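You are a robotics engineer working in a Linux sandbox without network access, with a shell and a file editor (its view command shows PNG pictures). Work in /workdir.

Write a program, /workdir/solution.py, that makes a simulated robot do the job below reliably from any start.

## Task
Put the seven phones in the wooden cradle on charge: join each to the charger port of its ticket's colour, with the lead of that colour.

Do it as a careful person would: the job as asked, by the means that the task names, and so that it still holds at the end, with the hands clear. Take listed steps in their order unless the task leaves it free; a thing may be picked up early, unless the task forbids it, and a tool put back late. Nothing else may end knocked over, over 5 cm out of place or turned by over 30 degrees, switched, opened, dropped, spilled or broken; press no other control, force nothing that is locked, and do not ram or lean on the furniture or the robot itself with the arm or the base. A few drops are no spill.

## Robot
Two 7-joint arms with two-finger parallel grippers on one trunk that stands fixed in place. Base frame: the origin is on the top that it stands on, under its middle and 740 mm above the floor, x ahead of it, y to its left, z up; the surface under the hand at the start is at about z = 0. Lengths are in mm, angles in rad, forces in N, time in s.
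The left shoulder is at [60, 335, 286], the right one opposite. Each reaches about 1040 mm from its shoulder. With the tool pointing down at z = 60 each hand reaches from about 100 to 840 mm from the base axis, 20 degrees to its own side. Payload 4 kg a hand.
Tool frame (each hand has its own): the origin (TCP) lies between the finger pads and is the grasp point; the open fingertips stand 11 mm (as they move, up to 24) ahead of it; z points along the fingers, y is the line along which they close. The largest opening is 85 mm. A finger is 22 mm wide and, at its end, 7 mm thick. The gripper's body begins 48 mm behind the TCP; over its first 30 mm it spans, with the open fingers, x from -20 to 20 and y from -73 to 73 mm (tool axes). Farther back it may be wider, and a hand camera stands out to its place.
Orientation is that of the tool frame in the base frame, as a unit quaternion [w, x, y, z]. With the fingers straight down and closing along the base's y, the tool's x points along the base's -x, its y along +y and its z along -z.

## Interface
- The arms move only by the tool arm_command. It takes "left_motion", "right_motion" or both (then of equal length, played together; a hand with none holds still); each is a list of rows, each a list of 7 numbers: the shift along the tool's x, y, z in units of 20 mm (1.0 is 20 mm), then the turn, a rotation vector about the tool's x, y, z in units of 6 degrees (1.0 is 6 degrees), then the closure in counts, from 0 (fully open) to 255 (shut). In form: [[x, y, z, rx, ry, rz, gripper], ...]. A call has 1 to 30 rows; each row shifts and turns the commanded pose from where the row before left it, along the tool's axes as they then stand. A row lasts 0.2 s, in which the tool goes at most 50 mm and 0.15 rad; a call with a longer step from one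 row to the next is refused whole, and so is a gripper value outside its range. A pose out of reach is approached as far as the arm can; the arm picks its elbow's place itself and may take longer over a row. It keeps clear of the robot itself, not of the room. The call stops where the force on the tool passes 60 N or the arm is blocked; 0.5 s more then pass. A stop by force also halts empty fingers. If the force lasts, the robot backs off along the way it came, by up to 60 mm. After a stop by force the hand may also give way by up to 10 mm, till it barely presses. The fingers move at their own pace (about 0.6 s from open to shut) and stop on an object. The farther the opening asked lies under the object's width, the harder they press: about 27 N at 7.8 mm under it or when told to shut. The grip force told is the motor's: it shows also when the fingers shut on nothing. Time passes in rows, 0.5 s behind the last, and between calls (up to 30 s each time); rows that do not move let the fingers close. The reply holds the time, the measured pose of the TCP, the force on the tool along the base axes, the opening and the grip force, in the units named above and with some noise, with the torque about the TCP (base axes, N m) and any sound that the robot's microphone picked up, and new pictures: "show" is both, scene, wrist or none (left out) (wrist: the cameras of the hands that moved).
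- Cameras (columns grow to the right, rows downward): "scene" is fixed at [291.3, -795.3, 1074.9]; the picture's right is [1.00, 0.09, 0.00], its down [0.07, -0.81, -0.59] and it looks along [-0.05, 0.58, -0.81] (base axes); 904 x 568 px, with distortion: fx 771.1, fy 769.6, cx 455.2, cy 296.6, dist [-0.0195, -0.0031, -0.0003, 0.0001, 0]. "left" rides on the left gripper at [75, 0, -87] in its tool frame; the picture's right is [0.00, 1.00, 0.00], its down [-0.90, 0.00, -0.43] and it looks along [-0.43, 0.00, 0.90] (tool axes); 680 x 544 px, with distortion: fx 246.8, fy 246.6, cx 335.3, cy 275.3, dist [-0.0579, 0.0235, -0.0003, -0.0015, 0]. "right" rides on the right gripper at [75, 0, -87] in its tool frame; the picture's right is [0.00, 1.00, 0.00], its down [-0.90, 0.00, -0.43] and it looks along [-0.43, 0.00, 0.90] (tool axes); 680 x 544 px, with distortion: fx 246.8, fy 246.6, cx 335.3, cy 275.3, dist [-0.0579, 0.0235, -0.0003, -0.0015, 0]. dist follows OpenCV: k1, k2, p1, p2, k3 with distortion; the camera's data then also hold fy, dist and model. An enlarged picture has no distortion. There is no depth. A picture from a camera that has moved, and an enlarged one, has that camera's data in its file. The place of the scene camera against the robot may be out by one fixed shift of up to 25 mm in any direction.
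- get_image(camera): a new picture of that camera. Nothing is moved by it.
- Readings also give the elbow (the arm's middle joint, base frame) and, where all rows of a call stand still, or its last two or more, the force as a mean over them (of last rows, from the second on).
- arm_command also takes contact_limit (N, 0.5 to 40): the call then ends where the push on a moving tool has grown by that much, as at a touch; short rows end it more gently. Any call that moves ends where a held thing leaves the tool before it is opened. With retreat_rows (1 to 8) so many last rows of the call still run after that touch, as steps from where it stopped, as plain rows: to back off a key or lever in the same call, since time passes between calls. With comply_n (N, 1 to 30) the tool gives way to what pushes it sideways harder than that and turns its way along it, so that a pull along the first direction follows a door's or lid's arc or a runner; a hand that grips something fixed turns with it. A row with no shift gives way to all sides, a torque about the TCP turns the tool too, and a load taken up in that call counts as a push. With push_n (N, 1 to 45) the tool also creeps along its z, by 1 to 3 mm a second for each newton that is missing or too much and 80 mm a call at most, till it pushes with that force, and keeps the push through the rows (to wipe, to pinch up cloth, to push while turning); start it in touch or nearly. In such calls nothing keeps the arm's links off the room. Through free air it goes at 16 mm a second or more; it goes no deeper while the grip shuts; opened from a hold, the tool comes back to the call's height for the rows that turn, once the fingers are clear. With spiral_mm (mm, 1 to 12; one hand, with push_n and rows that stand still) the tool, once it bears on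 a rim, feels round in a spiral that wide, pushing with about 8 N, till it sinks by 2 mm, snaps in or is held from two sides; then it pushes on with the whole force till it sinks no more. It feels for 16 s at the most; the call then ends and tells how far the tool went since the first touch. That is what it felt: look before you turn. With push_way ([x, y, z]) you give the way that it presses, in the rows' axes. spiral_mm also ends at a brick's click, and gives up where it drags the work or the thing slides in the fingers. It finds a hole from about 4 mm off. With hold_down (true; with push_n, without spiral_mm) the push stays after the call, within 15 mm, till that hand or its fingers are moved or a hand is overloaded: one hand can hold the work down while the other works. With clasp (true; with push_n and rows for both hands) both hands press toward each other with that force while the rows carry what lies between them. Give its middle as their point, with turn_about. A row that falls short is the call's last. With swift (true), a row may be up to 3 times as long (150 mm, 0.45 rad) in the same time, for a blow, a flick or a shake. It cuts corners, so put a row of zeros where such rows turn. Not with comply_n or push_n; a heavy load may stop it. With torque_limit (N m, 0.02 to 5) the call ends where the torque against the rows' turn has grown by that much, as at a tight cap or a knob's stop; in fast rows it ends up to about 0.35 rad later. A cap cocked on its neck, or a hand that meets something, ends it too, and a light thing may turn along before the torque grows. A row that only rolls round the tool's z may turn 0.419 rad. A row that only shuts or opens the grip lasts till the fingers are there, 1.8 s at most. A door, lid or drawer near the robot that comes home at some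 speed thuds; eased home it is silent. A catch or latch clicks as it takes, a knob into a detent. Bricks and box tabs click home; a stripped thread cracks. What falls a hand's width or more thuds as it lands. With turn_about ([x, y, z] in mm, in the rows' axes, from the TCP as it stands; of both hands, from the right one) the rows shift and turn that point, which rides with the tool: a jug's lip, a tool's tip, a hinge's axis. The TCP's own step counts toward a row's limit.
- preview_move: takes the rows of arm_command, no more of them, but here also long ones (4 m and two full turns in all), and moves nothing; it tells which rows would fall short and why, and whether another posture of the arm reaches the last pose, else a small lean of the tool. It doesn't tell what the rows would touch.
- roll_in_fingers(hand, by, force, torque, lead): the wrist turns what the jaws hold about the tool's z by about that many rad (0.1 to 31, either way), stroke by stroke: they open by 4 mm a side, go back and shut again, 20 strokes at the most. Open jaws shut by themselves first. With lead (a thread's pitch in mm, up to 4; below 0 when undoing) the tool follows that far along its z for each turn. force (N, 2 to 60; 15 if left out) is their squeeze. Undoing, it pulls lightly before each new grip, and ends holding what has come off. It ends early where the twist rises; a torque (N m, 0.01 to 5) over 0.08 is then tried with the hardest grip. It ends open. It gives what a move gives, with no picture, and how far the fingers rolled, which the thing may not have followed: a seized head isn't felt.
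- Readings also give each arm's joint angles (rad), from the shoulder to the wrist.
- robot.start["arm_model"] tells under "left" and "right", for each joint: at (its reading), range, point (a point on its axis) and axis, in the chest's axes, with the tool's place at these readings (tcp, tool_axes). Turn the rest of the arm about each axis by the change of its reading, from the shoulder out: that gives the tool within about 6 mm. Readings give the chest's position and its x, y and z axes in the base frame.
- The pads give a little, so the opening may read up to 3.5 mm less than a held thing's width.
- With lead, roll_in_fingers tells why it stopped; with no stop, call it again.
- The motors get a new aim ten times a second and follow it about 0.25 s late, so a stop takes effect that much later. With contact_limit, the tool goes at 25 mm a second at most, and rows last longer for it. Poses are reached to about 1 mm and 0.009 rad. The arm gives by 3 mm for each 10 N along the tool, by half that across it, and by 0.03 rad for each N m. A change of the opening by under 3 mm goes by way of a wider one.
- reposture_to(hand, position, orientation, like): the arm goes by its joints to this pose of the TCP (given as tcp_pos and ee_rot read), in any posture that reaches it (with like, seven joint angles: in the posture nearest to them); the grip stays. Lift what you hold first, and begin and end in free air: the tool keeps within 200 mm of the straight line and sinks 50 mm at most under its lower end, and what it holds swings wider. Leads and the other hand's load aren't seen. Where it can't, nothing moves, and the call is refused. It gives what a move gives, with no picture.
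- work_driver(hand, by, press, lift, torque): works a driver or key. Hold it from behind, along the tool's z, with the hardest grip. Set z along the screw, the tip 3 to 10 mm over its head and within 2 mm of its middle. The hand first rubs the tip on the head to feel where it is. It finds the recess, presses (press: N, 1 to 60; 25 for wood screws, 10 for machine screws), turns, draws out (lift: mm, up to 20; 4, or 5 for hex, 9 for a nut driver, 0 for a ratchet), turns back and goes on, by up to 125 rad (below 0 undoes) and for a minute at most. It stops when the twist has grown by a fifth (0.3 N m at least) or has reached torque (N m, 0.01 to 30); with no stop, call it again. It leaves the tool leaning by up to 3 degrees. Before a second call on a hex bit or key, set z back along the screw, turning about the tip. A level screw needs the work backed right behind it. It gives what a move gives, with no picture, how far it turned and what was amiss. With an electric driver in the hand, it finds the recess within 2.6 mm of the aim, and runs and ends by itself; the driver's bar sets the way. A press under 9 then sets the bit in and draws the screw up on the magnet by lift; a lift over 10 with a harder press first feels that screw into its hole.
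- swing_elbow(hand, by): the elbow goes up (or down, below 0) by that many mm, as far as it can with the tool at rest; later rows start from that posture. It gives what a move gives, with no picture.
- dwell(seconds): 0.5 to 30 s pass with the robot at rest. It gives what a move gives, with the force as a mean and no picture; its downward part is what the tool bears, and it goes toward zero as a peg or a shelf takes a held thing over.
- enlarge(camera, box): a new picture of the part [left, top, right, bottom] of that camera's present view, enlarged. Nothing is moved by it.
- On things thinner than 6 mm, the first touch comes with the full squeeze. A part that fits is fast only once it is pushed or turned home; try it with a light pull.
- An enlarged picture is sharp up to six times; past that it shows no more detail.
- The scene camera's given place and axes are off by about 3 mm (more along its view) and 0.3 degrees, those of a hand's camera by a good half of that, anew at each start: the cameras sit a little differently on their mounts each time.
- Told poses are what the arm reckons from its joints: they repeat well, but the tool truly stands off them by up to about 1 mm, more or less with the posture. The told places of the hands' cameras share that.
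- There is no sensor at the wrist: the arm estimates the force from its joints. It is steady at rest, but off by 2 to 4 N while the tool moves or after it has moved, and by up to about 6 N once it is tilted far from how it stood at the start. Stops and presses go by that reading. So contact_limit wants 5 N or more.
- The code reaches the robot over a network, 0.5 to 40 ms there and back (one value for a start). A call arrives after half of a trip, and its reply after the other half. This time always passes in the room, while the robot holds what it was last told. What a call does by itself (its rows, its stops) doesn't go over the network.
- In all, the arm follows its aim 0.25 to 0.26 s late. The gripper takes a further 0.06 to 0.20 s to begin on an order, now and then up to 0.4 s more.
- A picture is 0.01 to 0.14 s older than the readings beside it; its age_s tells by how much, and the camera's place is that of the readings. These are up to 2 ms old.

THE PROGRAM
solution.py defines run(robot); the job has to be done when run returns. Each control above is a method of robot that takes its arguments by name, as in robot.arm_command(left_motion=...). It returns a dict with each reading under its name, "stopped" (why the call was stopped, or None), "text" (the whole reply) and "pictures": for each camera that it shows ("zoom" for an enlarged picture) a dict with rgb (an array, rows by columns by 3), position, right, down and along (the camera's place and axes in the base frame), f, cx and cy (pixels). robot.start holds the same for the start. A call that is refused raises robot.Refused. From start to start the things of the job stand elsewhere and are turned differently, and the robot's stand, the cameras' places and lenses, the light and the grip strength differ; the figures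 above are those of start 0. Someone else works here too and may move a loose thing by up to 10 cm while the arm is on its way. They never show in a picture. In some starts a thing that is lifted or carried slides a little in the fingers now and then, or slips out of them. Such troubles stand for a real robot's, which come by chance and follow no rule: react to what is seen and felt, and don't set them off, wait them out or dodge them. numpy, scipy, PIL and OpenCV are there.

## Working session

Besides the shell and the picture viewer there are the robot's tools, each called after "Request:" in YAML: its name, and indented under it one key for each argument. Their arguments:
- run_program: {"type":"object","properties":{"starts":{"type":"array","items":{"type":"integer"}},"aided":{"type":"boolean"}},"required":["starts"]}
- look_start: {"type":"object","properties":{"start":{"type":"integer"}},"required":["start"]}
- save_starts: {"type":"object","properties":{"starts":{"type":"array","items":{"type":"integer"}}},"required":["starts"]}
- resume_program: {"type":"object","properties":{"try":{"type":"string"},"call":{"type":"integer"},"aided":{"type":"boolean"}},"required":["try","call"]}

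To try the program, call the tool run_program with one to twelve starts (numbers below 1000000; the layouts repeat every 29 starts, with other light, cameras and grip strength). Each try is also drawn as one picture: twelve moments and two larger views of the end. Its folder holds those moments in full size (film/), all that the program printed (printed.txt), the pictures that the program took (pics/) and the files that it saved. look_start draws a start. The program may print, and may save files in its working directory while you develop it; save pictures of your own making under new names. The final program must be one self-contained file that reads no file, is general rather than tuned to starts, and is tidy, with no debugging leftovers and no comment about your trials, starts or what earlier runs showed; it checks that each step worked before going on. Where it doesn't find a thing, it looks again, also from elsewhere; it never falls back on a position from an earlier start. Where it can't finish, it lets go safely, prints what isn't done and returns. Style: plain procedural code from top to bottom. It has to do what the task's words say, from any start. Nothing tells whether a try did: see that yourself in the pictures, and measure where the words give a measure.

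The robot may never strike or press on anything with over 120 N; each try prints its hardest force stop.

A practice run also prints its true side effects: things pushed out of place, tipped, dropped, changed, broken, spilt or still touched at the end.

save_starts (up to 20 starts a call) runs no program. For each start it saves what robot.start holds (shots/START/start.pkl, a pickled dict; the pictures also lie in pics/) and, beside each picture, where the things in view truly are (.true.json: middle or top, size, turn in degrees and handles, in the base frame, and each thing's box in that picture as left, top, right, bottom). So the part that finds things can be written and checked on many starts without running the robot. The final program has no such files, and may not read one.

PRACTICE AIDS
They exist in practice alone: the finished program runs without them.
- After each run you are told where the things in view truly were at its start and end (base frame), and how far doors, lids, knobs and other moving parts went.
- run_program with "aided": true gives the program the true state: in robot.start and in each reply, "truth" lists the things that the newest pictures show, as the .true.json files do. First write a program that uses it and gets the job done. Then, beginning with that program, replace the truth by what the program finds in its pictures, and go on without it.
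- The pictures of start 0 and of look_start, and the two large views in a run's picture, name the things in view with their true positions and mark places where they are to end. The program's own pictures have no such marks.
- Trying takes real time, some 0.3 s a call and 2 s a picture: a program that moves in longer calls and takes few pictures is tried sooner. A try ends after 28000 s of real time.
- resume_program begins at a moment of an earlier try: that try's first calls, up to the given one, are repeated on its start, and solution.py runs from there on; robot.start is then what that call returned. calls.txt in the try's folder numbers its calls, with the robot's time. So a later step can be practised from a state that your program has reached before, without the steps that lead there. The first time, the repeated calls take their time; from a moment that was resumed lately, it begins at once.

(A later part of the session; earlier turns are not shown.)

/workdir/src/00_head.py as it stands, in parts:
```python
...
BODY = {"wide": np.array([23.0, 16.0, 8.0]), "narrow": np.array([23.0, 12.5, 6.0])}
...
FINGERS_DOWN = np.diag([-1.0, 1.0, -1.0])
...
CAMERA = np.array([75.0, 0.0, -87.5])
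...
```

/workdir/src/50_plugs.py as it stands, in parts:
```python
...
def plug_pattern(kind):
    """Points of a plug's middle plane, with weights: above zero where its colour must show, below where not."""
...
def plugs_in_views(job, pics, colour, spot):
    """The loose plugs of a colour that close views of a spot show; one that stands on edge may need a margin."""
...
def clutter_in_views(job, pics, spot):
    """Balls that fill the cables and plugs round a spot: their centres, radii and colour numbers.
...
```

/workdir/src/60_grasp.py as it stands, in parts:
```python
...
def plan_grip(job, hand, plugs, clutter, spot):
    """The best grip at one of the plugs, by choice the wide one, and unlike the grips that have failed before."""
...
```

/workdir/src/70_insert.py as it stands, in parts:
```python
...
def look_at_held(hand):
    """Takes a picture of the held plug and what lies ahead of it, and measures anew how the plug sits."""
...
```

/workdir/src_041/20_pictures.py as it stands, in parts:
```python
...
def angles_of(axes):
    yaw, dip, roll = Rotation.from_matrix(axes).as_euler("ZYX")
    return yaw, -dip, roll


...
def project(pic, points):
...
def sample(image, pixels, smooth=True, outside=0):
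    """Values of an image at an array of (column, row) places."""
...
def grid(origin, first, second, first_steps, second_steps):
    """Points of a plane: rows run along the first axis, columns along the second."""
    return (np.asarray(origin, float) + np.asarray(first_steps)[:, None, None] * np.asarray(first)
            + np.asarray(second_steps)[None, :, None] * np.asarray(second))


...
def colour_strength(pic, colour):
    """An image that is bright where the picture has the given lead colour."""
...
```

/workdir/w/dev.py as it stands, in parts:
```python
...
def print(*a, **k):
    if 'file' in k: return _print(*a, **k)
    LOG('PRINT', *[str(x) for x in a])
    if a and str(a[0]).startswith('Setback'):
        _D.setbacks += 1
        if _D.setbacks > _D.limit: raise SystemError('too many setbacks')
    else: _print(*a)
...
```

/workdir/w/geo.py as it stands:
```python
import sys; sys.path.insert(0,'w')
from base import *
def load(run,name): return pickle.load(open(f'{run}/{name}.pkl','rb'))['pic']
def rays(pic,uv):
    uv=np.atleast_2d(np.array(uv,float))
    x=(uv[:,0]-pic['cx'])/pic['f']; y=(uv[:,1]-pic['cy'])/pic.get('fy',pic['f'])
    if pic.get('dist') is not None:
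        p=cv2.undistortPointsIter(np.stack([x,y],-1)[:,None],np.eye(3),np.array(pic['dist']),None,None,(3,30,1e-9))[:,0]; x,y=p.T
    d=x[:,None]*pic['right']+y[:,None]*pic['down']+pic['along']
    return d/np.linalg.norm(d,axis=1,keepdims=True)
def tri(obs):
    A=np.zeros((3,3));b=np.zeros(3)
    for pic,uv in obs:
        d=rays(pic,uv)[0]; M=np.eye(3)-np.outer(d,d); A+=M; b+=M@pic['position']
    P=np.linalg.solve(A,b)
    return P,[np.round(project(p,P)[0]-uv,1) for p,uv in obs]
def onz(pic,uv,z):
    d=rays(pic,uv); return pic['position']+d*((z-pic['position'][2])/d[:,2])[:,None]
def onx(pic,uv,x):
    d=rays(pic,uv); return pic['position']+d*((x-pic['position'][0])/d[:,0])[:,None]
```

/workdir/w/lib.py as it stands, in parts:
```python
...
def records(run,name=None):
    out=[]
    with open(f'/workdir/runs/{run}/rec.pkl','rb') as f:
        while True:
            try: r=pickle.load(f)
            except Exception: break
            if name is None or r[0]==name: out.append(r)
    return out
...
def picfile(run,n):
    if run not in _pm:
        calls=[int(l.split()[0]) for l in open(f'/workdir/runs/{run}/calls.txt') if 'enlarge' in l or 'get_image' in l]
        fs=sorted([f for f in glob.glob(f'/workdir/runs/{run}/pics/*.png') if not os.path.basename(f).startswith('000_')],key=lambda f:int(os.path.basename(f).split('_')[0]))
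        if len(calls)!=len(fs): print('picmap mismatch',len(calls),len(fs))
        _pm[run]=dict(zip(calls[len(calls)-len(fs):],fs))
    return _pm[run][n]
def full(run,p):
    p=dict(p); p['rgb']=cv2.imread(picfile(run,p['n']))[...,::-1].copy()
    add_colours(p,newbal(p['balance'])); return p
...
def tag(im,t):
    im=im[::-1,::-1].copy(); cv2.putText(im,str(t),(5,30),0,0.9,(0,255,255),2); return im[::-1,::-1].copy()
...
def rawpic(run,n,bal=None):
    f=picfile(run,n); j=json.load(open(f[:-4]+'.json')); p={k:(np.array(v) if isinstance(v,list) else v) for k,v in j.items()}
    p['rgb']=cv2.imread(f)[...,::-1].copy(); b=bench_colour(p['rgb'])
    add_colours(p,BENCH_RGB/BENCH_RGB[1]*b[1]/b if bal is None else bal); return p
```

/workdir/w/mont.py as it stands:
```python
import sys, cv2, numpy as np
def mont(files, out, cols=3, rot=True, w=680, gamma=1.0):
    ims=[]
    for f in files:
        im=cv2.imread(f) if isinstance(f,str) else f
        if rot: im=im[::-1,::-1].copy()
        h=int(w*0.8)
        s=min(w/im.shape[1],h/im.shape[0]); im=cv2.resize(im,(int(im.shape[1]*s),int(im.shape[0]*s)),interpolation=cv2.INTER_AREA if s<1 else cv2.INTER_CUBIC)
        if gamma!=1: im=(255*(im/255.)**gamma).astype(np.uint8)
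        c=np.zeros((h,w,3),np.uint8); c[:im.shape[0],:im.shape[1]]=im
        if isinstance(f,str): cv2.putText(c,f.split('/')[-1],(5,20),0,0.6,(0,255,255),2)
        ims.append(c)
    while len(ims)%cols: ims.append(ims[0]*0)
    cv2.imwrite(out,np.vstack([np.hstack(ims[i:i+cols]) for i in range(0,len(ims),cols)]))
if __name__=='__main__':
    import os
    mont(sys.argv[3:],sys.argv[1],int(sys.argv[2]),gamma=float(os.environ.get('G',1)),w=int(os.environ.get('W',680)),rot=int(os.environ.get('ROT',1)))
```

View /workdir/w/m.png

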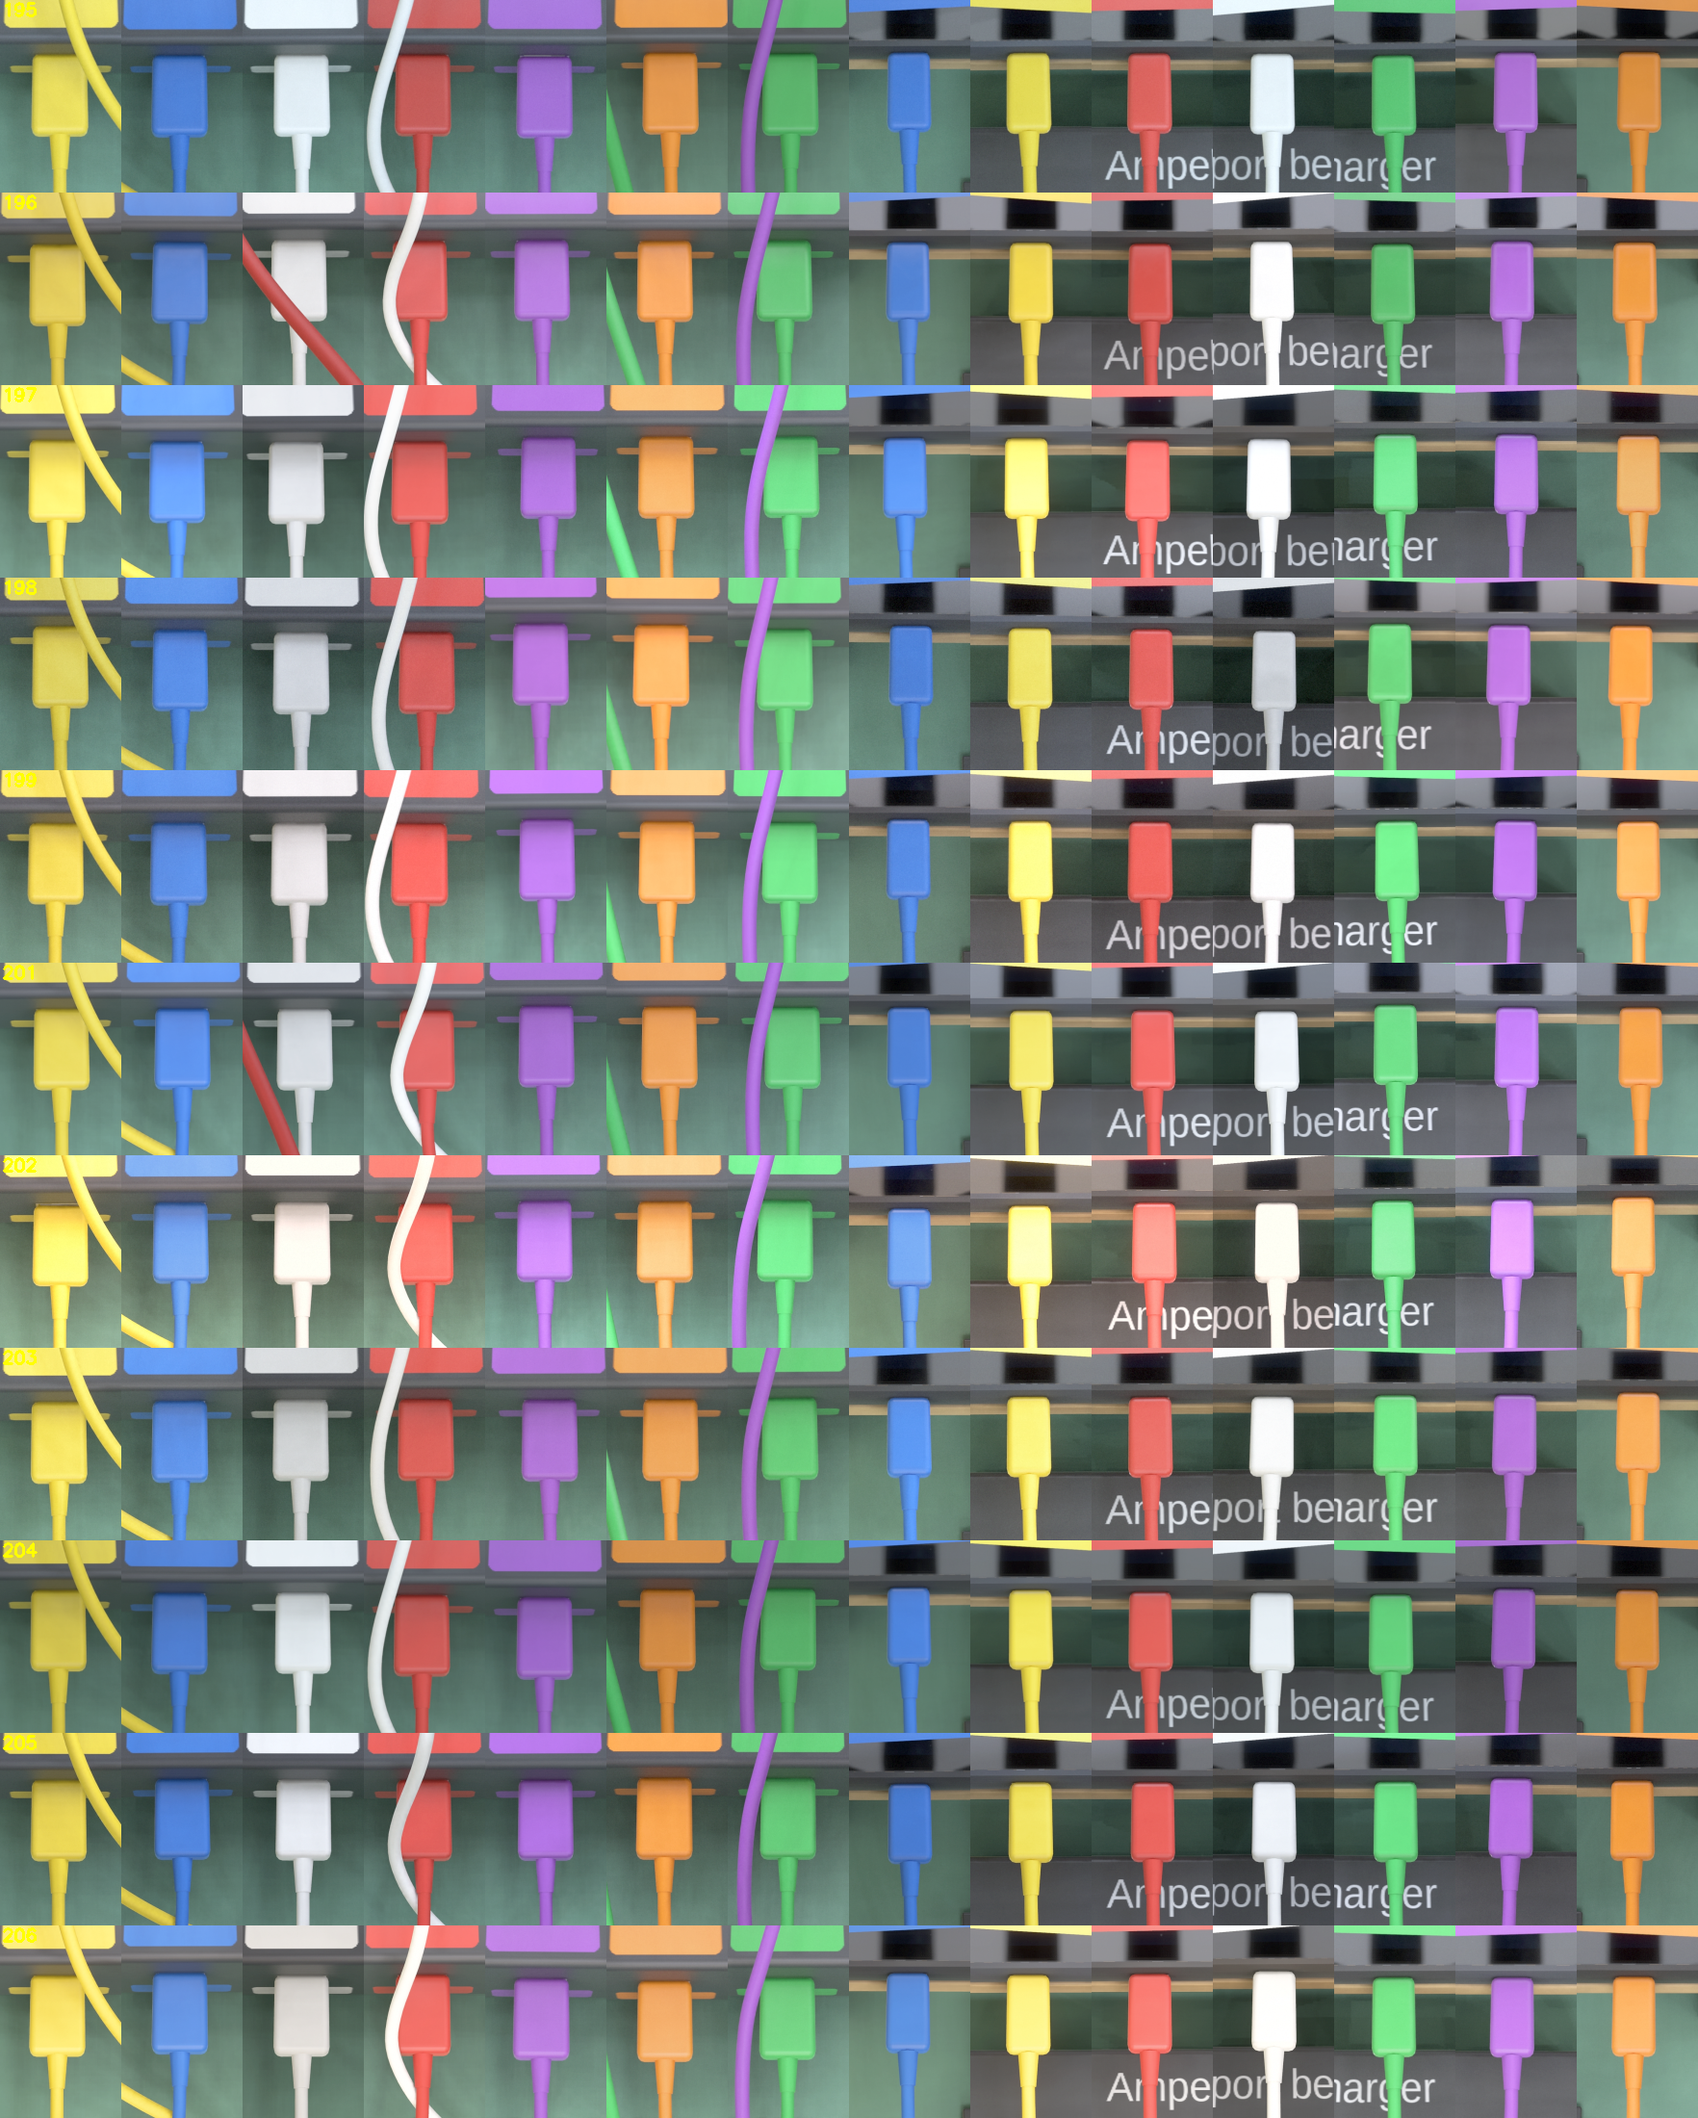

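```bash
cd /workdir && cat > w/seq.py <<'EOF'
from lib import *
# usage: seq.py run first count [step] : pictures of a run, in order
run=sys.argv[1]; a,n=int(sys.argv[2]),int(sys.argv[3]); st=int(sys.argv[4]) if len(sys.argv)>4 else 1
calls=[int(l.split()[0]) for l in open(f'/workdir/runs/{run}/calls.txt') if 'enlarge' in l or 'get_image' in l]
cs=[c for c in calls if c>=a][::st][:n]
L=[]
for c in cs:
    im=cv2.imread(picfile(run,c)); im=cv2.resize(im,(340,272),interpolation=cv2.INTER_AREA); L.append(tag(im,c))
mont(L,'/workdir/w/m.png',8,w=240,gamma=0.9)
EOF
python3 w/seq.py 046_start200 18 64; grep -c pop runs/041_start19[34]/log.txt
```

```text
runs/041_start193/log.txt:0
runs/041_start194/log.txt:0
```

View /workdir/w/m.png

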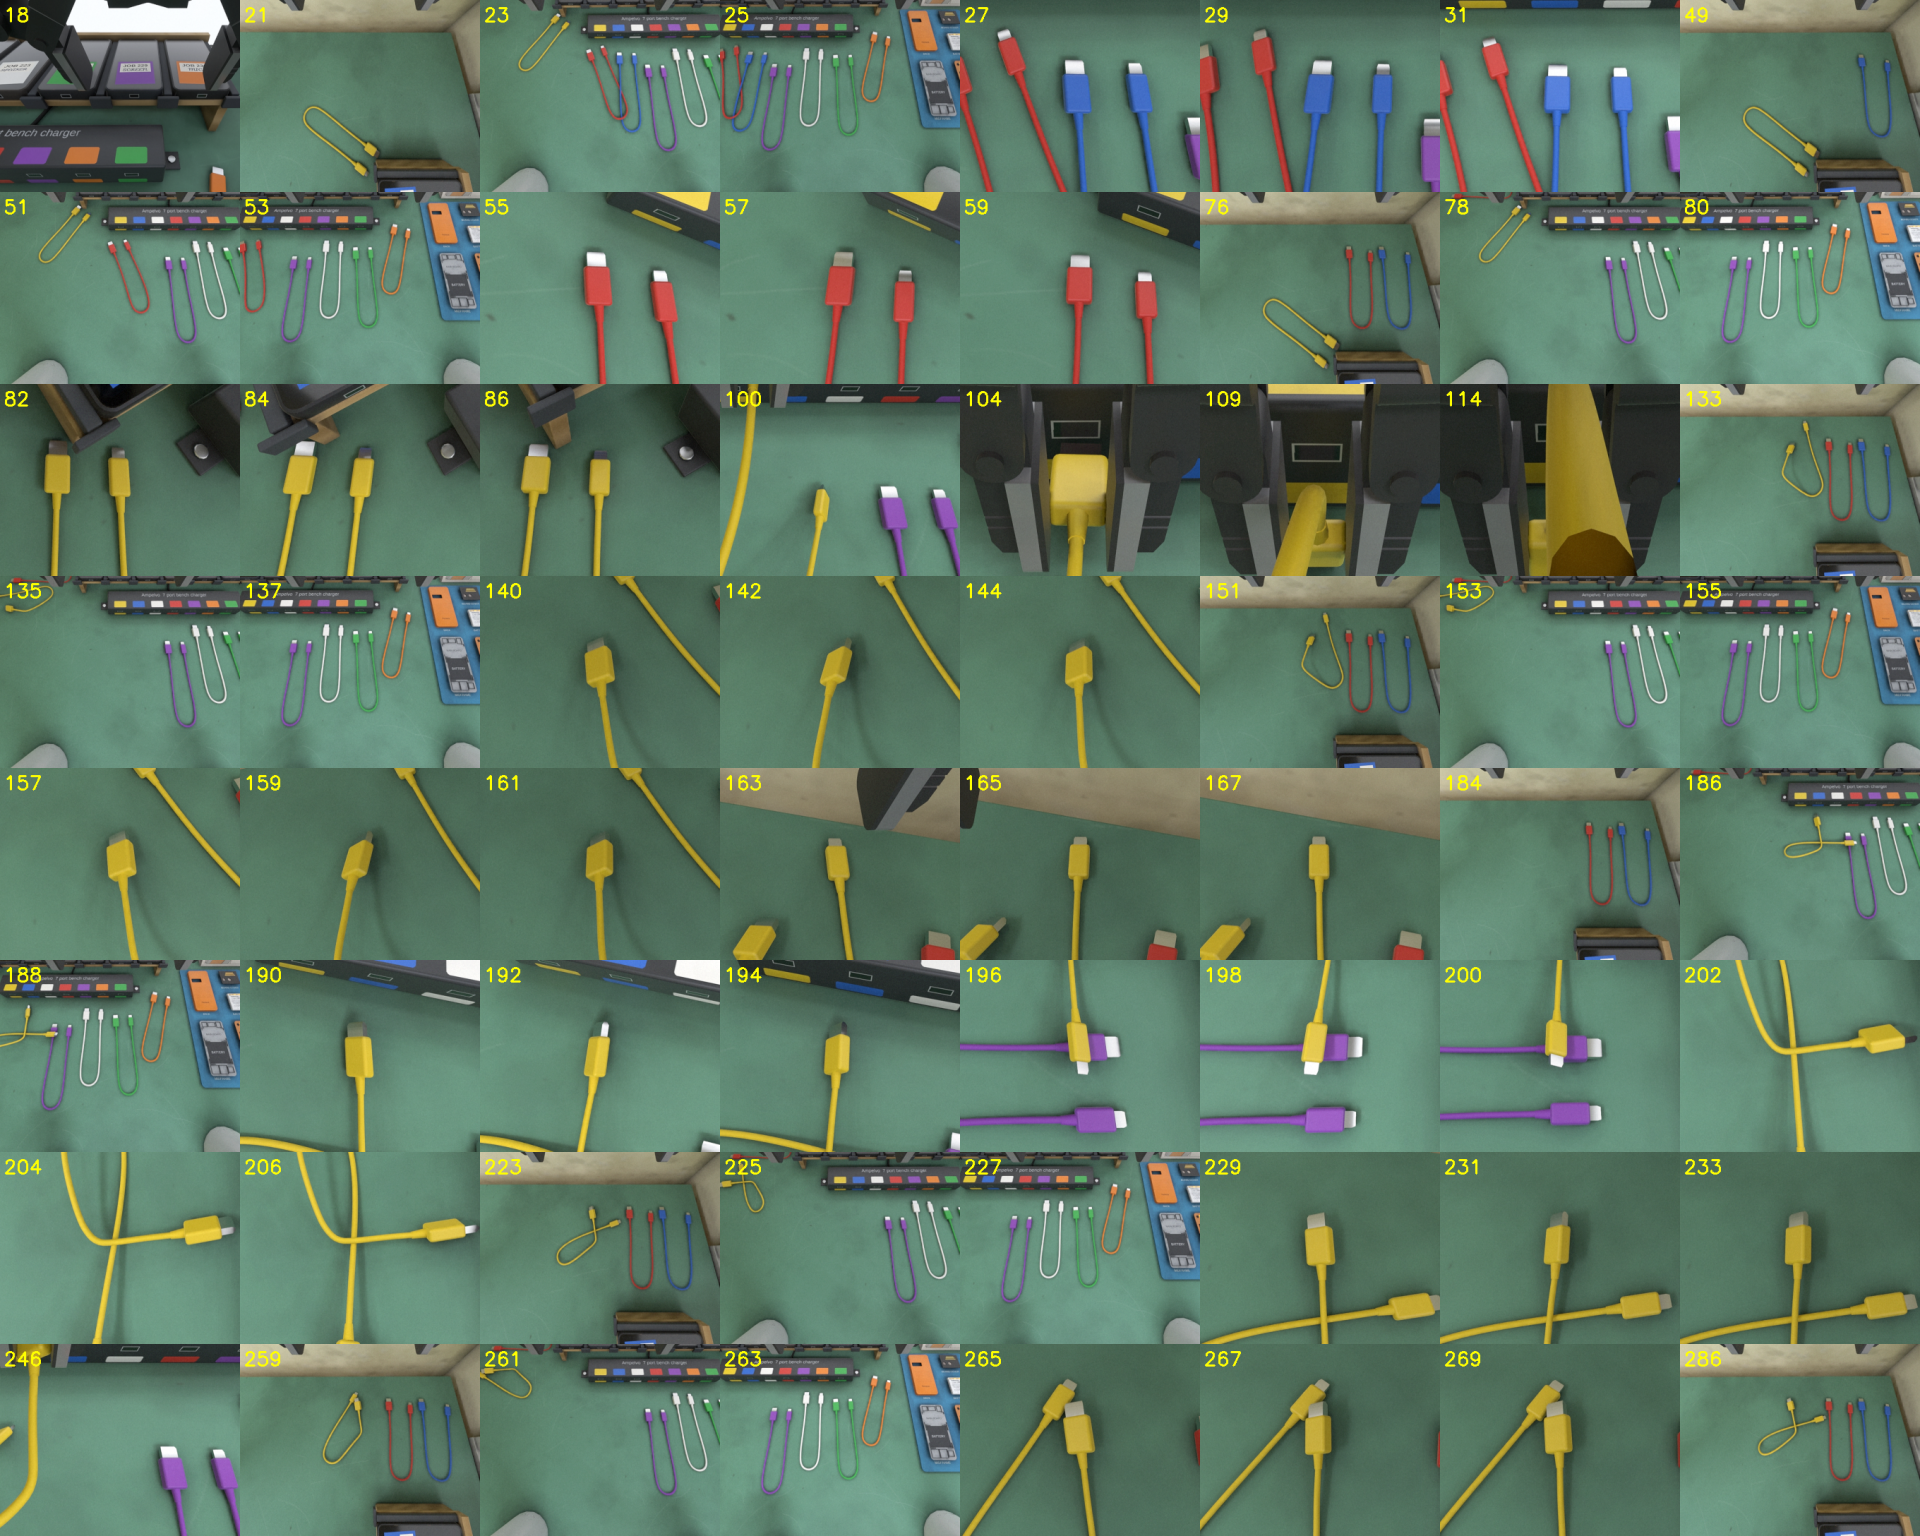

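```bash
cd /workdir && cat > w/t2.py <<'EOF'
from lib import *
run='046_start200'
L=[]
for c in (86,100,104,109,114,133):
    f=picfile(run,c); j=json.load(open(f[:-4]+'.json'))
    r,d,a=(np.array(j[k]) for k in ('right','down','along'))
    x=-0.903*d-0.43*a; z=0.903*a-0.43*d; ax=np.stack([x,r,z],1)
    print(c,os.path.basename(f),np.array(j['position'])-ax@CAMERA,np.degrees(angles_of(ax@FINGERS_DOWN)))
    L.append(tag(cv2.imread(f),c))
mont(L,'/workdir/w/m.png',3,w=640,gamma=0.8)
EOF
python3 w/t2.py; sed -n 86,132p runs/046_start200/calls.txt | tr '\n' ';' | sed 's/ s arm_command//g'; ls runs/046_start200/film; grep -l "" runs/0[34]*_start{26,55,84,113,142,171}/log.txt 2>/dev/null
```

```text
86 108_zoom.png [442.73 284.78 137.47] [-30.14   0.14  -0.04]
100 126_zoom.png [340.23 161.19 137.62] [ 0.18 -0.05 -0.1 ]
104 130_zoom.png [362.02 179.72  46.7 ] [-0.36  0.46 -0.13]
109 137_zoom.png [363.28 180.29  46.47] [ 0.1   0.9  -0.62]
114 142_zoom.png [354.79 180.83  48.17] [-0.09 -0.47  0.16]
133 165_zoom.png [442.37 475.13 329.75] [89.99 -0.18 -0.24]
86 154.1 s enlarge;87 157.2;88 158.7 s swing_elbow;89 161.6;90 162.9;91 164.3;92 167.2;93 170.7;94 173.2;95 177.8;96 182.3;97 185.0;98 189.4;99 192.3;100 192.3 s enlarge;101 193.3;102 194.4;103 196.6;104 196.6 s enlarge;105 197.9;106 200.2;107 221.3;108 223.0;109 223.1 s enlarge;110 224.3;111 226.7;112 229.4;113 231.2;114 231.2 s enlarge;115 232.6;116 235.0;117 244.1;118 245.6;119 247.2;120 249.7;121 253.0;122 255.5;123 260.3;124 263.0;125 267.3;126 270.2;127 271.4;128 272.4 s swing_elbow;129 274.4;130 275.8;131 277.1;132 278.8;00_0s.png
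01_49s.png
02_100s.png
03_189s.png
04_311s.png
05_476s.png
06_695s.png
07_859s.png
08_1061s.png
09_1389s.png
10_1710s.png
11_2071s.png
runs/031_start142/log.txt
runs/032_start171/log.txt
```

View /workdir/w/m.png

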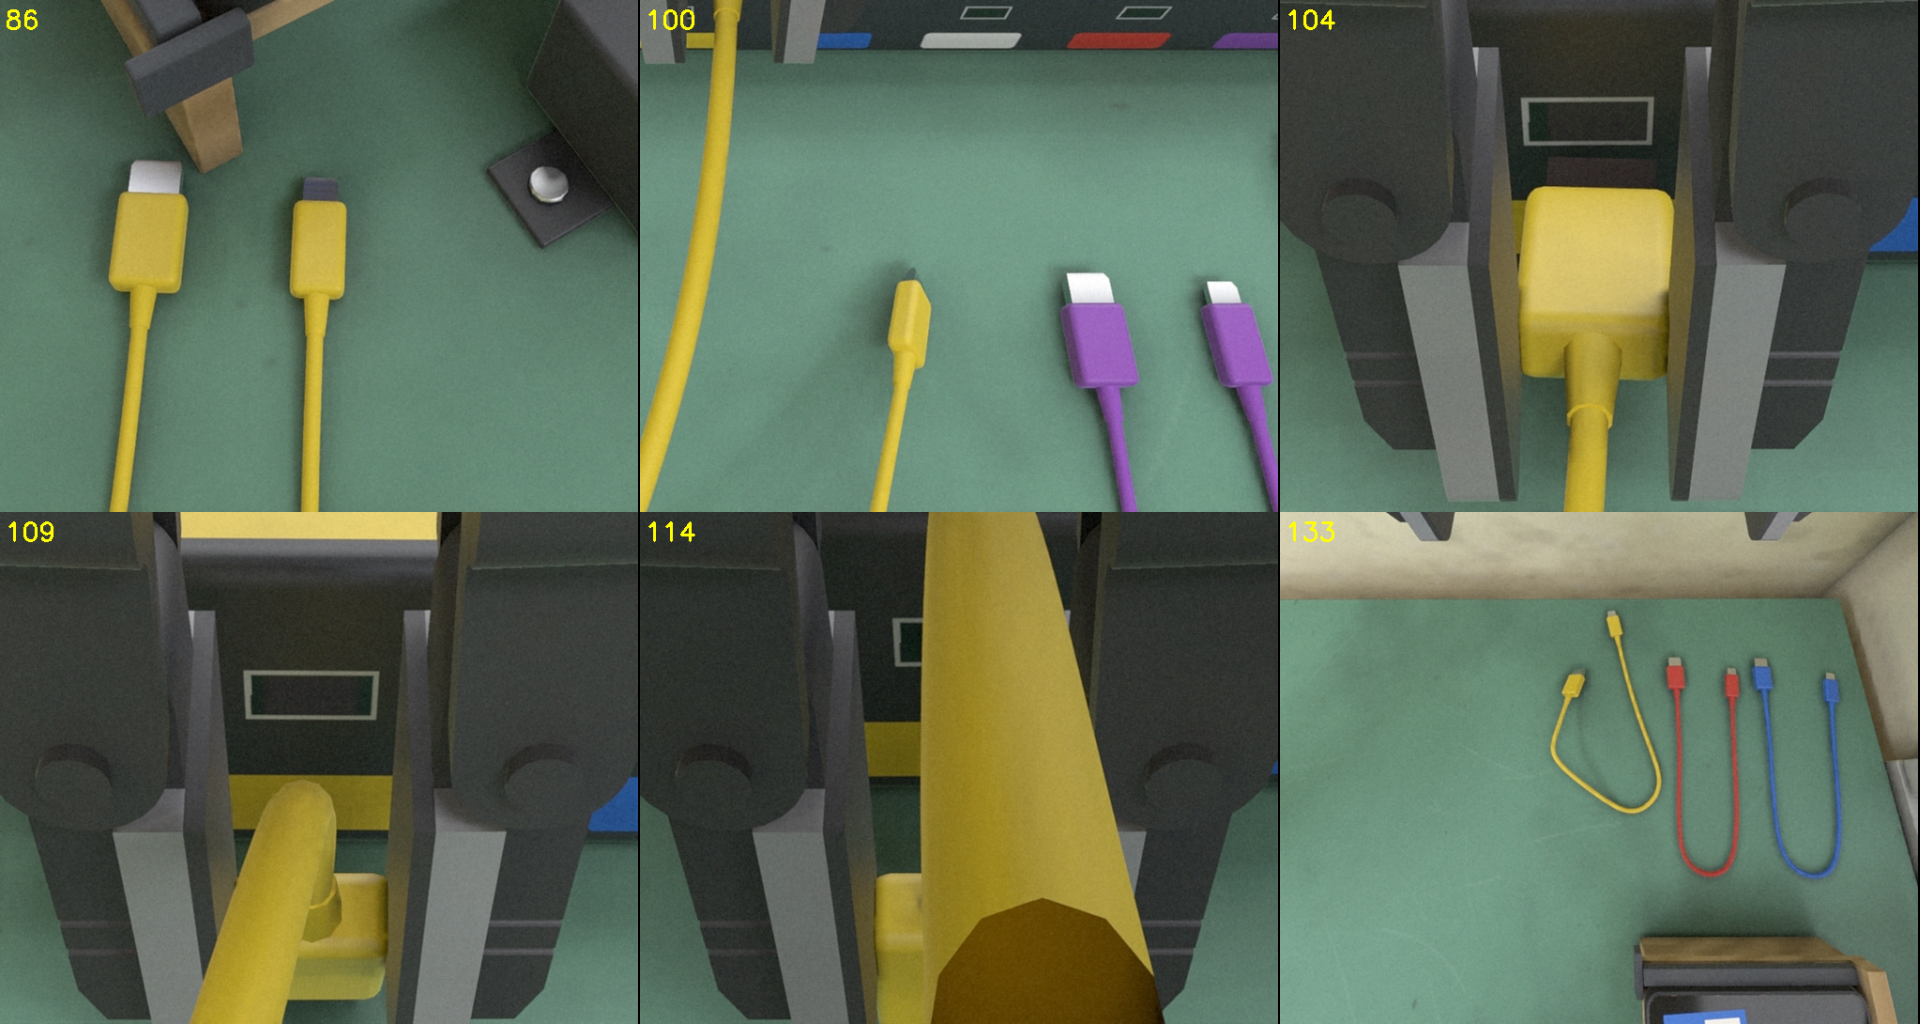

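```bash
cd /workdir && sed -n '/^def colour_strength/,$p' src/20_pictures.py; grep -n "yellow" runs/032_start171/log.txt | sed -n 1,40p | cut -c1-220 | grep -i "plan_grip\|held\|seen" | head -8;  grep -n "yellow" runs/031_start142/log.txt | cut -c1-220 | grep -i "plan_grip\|held\|seen" | head -5
cat > w/t3.py <<'EOF'
from lib import *
run='046_start200'
R=records('032_start171'); pg=[r for r in R if r[0]=='plan_grip' and r[4] and r[4].held.colour=='yellow'][0]
job,hand=pg[3][:2]; print(job.charger.centre)
pics=[rawpic(run,c) for c in (82,84,86)]
spot=np.array([463.,317,3])
plugs=plugs_in_views(job,pics,'yellow',spot)
for p in plugs: print(p.kind,p.centre,np.degrees(angles_of(p.axes)),p.score)
g=plan_grip(job,hand,plugs,clutter_in_views(job,pics,spot),spot)
print(g.position,np.degrees(angles_of(g.axes@FINGERS_DOWN)),g.opening,g.room,g.held)
EOF
python3 w/t3.py
```

```text
def colour_strength(pic, colour):
    """An image that is bright where the picture has the given lead colour."""
    rgb = pic["balanced"]
    if colour == "white":
        return rgb.min(2)
    middle, spread, _ = HUES[colour]
    excess = np.maximum(np.abs(wrapped(pic["hue"] - middle, 360)) - spread, 0)
    return (np.maximum(chroma(rgb, colour), 0) * np.exp(-(excess / 10) ** 2)).astype(np.float32)


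# ---------------------------------------------------------------- fitting known shapes to pictures

def edge_offsets(image, pixels, normals, reach, line):
    """Along each normal: where the image falls most steeply, or with line, where a thin bright line lies."""
    steps = np.arange(-np.ceil(reach) - 4, np.ceil(reach) + 4.1, 0.5)
    along = normals[:, ::-1] * [1, -1]
    profiles = np.mean([sample(image, (pixels + k * along)[:, None] + steps[:, None] * normals[:, None],
                               outside=np.nan) for k in (-1.5, 0, 1.5)], 0)
    response = np.nan_to_num(-gaussian_filter1d(profiles, 3.2 if line else 2.0, order=2 if line else 1))
    inside = np.abs(steps) <= reach
    best = np.argmax(response * inside * (1 - 0.5 * (steps / reach) ** 2), 1).clip(1, len(steps) - 2)
    before, peak, after = (response[np.arange(len(best)), best + k] for k in (-1, 0, 1))
    is_peak = (peak >= before) & (peak >= after) & (peak > 0)
    between = 0.25 * (after - before) / np.maximum(2 * peak - before - after, 1e-9)
    return steps[best] + between * is_peak, peak * is_peak


def fit_shape(views, outline, centre, axes, spread, reaches, line=False):
    """Moves a rigid shape until its outline lies on the edges in the (picture, image) views.

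    spread tells how far the first guess may be off: three shifts and three turns in its own axes.
    Returns the centre, the axes and the share of the outline that lies on an edge.
    """
    def placed(x):
        return centre + axes @ x[:3], axes @ Rotation.from_rotvec(x[3:]).as_matrix()

    def misses(x):
        c, a = placed(x)
        return np.concatenate([((project(pic, c + points @ a.T) - goals) * normals).sum(1)
                               for pic, points, goals, normals in matches])

    x, spread, share = np.zeros(6), np.asarray(spread, float), 0.0
    for reach in reaches:
        matches, weights = [], []
        c, a = placed(x)
        for pic, image in views:
            points, normals = outline(pic, c, a)
            pixels = project(pic, c + points @ a.T)
            offsets, strength = edge_offsets(image, pixels, normals, max(reach * pixels_per_mm(pic, c), 2), line)
            matches.append((pic, points, pixels + offsets[:, None] * normals, normals))
            weights.append(np.clip(strength / max(np.percentile(strength, 70), 1e-4) * 2 - 0.3, 0, 1))
        weights = np.concatenate(weights)
        tolerance = max(0.3 * reach * pixels_per_mm(views[0][0], c), 0.8)
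        for _ in range(3):
            miss = misses(x)
            slopes = np.stack([(misses(x + 1e-3 * step) - miss) / 1e-3 for step in np.diag(spread)], 1)
            trust = weights / (1 + (miss / tolerance) ** 2) * 40 / len(miss)
            x -= spread * np.linalg.solve(slopes.T @ (slopes * trust[:, None]) + np.eye(6),
                                          slopes.T @ (trust * miss) + x / spread)
        near = max(0.4 * pixels_per_mm(views[0][0], c), 1.2)
        share = np.mean((weights > 0.1) * np.exp(-(misses(x) / near) ** 2))
    return *placed(x), share


def stroke_outline(strokes, spacing):
    """Outline of straight strokes, each a start, an end and a direction toward its darker side."""
    points, sides = [], []
    for start, end, side in strokes:
        count = int(np.linalg.norm(np.subtract(end, start)) / spacing) + 2
        points.append(np.linspace(start, end, count))
        sides.append(np.tile(side, (count, 1)))
    runs = np.concatenate([np.gradient(p, axis=0) for p in points])
    points, sides = np.concatenate(points), np.concatenate(sides)

    def outline(pic, centre, axes):
        here, ahead, beside = (project(pic, centre + (points + 0.1 * d) @ axes.T) for d in (0, runs, sides))
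        normals = (ahead - here)[:, ::-1] * [1, -1]
        normals *= np.sign(((beside - here) * normals).sum(1))[:, None]
        return points, normals / np.linalg.norm(normals, axis=1)[:, None]
    return outline


def best_shift(pic, image, outline, centre, axes, first, second, line=False):
    """The sum of one of the first and one of the second shifts that best puts an outline on the image's edges."""
    points, normals = outline(pic, centre, axes)
    points = centre + points @ axes.T
    pixels, scale = project(pic, points), pixels_per_mm(pic, centre)
    soft = cv2.GaussianBlur(image, (0, 0), max(0.15 * scale, 0.7))
    gap = max((0.8 if line else 0.4) * scale, 1.8) * normals
    one, two = (project(pic, points + shifts[:, None]) - pixels for shifts in (first, second))
    moved = pixels + one[:, None] + two[None]
    inner, outer = sample(soft, moved - gap), sample(soft, moved + gap)
    contrast = sample(soft, moved) - np.maximum(inner, outer) if line else inner - outer
    scores = np.clip(contrast, -0.02, 0.06).mean(2) / 0.06
    i, j = np.unravel_index(np.argmax(scores), scores.shape)
    return first[i] + second[j], scores[i, j]


def steps_along(direction, reach, step):
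    return np.arange(-reach, reach + 0.01, step)[:, None] * direction
38:#86 t149      plan_grip  = <position=[414.51 300.84  24.2 ] ypr[32.1 -0.   0. ] opening=10.60 held=<yellow narrow width=3.60 ready=False [-32.81  -0.    21.2 ] ypr[ 0. -0.  0.]> room=2.50 score=1.87>
57:#114 t204      plan_grip  = <position=[416.85 476.04  24.7 ] ypr[-132.2   -0.     0. ] opening=19.50 held=<yellow narrow width=12.50 ready=True [-5.  -0.  21.7] ypr[ 0. -0.  0.]> room=2.50 score=5.20>
68:#137 t234      plan_grip  = <position=[438.84 453.34  27.23] ypr[-135.5   -0.     0. ] opening=10.60 held=<yellow wide width=3.60 ready=False [-34.22  -0.    19.31] ypr[-0. -1. -0.]> room=2.50 score=3.77>
79:#160 t265      plan_grip  = <position=[429.27 482.51  24.7 ] ypr[-123.9   -0.     0. ] opening=23.00 held=<yellow wide width=16.00 ready=True [-5.  -0.  20.7] ypr[ 0. -0.  0.]> room=2.50 score=6.62>
85:#177 t302        look_at_held <yellow wide width=16.00 ready=True [-4.96 -0.08 20.3 ] ypr[ 0. -0.  0.]> pic177
95:#189 t316      plan_grip  = <position=[328.9   92.34  24.7 ] ypr[24.1 -0.   0. ] opening=19.50 held=<yellow narrow width=12.50 ready=True [-5.  -0.  21.7] ypr[ 0. -0.  0.]> room=2.50 score=5.20>
100:#197 t328        look_at_held <yellow narrow width=12.50 ready=True [-5.92 -0.   21.3 ] ypr[ 0. -0.  0.]> pic197
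38:#86 t151      plan_grip  = <position=[429.5  339.15  24.2 ] ypr[24.6 -0.   0. ] opening=10.60 held=<yellow narrow width=3.60 ready=False [-32.53  -0.    21.2 ] ypr[ 0. -0.  0.]> room=2.50 score=1.87>
57:#115 t210      plan_grip  = <position=[489.94 481.34  24.2 ] ypr[-76.7  -0.    0. ] opening=10.60 held=<yellow wide width=3.60 ready=False [-34.8   0.   20.2] ypr[ 0. -0.  0.]> room=2.50 score=3.85>
74:#142 t266      plan_grip  = <position=[491.93 481.36  24.7 ] ypr[-67.2  -0.    0. ] opening=19.50 held=<yellow narrow width=12.50 ready=True [-5.  -0.  21.7] ypr[ 0. -0.  0.]> room=2.50 score=5.05>
76:#148 t271      plan_grip  = <position=[412.13 504.92  24.7 ] ypr[-86.5  -0.    0. ] opening=23.00 held=<yellow wide width=16.00 ready=True [-5.   0.  20.7] ypr[ 0. -0.  0.]> room=2.50 score=7.20>
82:#164 t306        look_at_held <yellow wide width=16.00 ready=True [-4.27 -0.65 20.2 ] ypr[ 0. -0.  0.]> pic164
[400.59  29.84  26.  ]
narrow [441.99 283.76   3.04] [-32.5    2.52  -1.48] 0.7259077114264839
narrow [460.34 321.68   4.43] [-31.35   2.79  -0.32] 0.39553738005253714
[431.   338.25  24.2 ] [-24.78  -0.     0.  ] 10.6 2.5 namespace(colour='yellow', kind='narrow', width=3.0, ready=False, centre=array([-33.58,  -0.  ,  21.2 ]), axes=array([[-1.,  0.,  0.],
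       [-0.,  1.,  0.],
       [ 0.,  0., -1.]]))
```

```bash
cd /workdir && cat > w/t4.py <<'EOF'
from lib import *
def measure(hand,pic):
    global look_at
    look_at=lambda *a: pic
    sh=[]
    global fit_shape
    old=fit_shape
    def fs(*a,**k):
        r=old(*a,**k); sh.append(r[2]); return r
    fit_shape=fs; look_at_held(hand); fit_shape=old
    held=hand.held
    centre, axes = hand.position + hand.axes @ held.centre, hand.axes @ held.axes
    image = colour_strength(pic, held.colour)
    level = np.median(sample(image, project(pic, centre + plug_pattern(held.kind)[0][:35] @ axes[:, :2].T)))
    L,W,H=BODY[held.kind]
    xs=np.arange(-8,20,0.25)
    pts=grid(centre+H/2*axes[:,2],axes[:,0],axes[:,1],xs,[-W/2+2.5,0,W/2-2.5])
    v=sample(image,project(pic,pts))/max(level,0.1)
    ext=[xs[np.argmax(v[:,k]<0.6)] if (v[:,k]<0.6).any() else 20 for k in range(3)]
    return sh[0],np.median(ext),held.centre
if __name__=='__main__':
  out=[]
  for d in sorted(glob.glob('/workdir/runs/'+sys.argv[1]+'/rec.pkl')):
    run=d.split('/')[3]
    for name,n0,n1,a,r in records(run):
        if name!='look_at_held': continue
        hand=a[0]; s,e,c=measure(hand,full(run,r))
        out.append((run,n1,hand.held.colour,hand.held.kind,s,e,c[0],np.degrees(angles_of(FINGERS_DOWN@hand.held.axes)[1])))
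  pickle.dump(out,open('/workdir/w/held_%s.pkl'%sys.argv[2],'wb'))
EOF
ls -d runs/03[1-5]_* | sed 's/_.*//' | sort | uniq -c
(python3 w/t4.py '041_*' a & python3 w/t4.py '03[25]_*' b; wait)
cat > w/t5.py <<'EOF'
from t4 import *
import t4
o=pickle.load(open('/workdir/w/held_a.pkl','rb'))+pickle.load(open('/workdir/w/held_b.pkl','rb'))
s=np.array([x[4] for x in o]); e=np.array([x[5] for x in o]); print(len(o))
print('share',np.percentile(s,[0,1,5,25,50,75,100])); print('ext',np.percentile(e,[0,1,5,25,50,75,95,100]))
for x in o:
    if x[4]<0.4 or x[5]<9.5 : print(x[0],x[1],x[2],x[3],'share %.2f ext %.1f x %.1f pitch %.0f'%x[4:])
R=records('032_start171'); hand=[r for r in R if r[0]=='look_at_held'][0][3][0]
for c in (104,109,114):
    pic=rawpic('046_start200',c,np.ones(3)); r,d,a=(pic[k] for k in ('right','down','along'))
    hand.axes=np.stack([-0.903*d-0.43*a,r,0.903*a-0.43*d],1); hand.position=pic['position']-hand.axes@CAMERA
    if c==104: hand.held.centre=np.array([-5,0,20.7])
    print(c,measure(hand,pic))
EOF
cd w && python3 t5.py
```

```text
     12 runs/031
     12 runs/032
      1 runs/033
      1 runs/034
      1 runs/035Traceback (most recent call last):
  File "/workdir/w/t4.py", line 27, in <module>
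    hand=a[0]; s,e,c=measure(hand,full(run,r))
                     ~~~~~~~^^^^^^^^^^^^^^^^^^
  File "/workdir/w/t4.py", line 10, in measure
    fit_shape=fs; look_at_held(hand); fit_shape=old
                  ~~~~~~~~~~~~^^^^^^
  File "/workdir/src/70_insert.py", line 8, in look_at_held
    pic = look_at(hand, hand.position + hand.axes @ (held.centre - 9 * X), 66)
  File "/workdir/src/30_robot.py", line 139, in look_at
    view = dict(hand.lens, position=hand.position + hand.axes @ (CAMERA - hand.camera_error),
                ^^^^^^^^^
AttributeError: 'types.SimpleNamespace' object has no attribute 'lens'
Traceback (most recent call last):
  File "/workdir/w/t4.py", line 27, in <module>
    hand=a[0]; s,e,c=measure(hand,full(run,r))
                     ~~~~~~~^^^^^^^^^^^^^^^^^^
  File "/workdir/w/t4.py", line 10, in measure
    fit_shape=fs; look_at_held(hand); fit_shape=old
                  ~~~~~~~~~~~~^^^^^^
  File "/workdir/src/70_insert.py", line 8, in look_at_held
    pic = look_at(hand, hand.position + hand.axes @ (held.centre - 9 * X), 66)
  File "/workdir/src/30_robot.py", line 139, in look_at
    view = dict(hand.lens, position=hand.position + hand.axes @ (CAMERA - hand.camera_error),
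                ^^^^^^^^^
AttributeError: 'types.SimpleNamespace' object has no attribute 'lens'
Traceback (most recent call last):
  File "/workdir/w/t5.py", line 3, in <module>
    o=pickle.load(open('/workdir/w/held_a.pkl','rb'))+pickle.load(open('/workdir/w/held_b.pkl','rb'))
                  ~~~~^^^^^^^^^^^^^^^^^^^^^^^^^^^^^^
FileNotFoundError: [Errno 2] No such file or directory: '/workdir/w/held_a.pkl'
```

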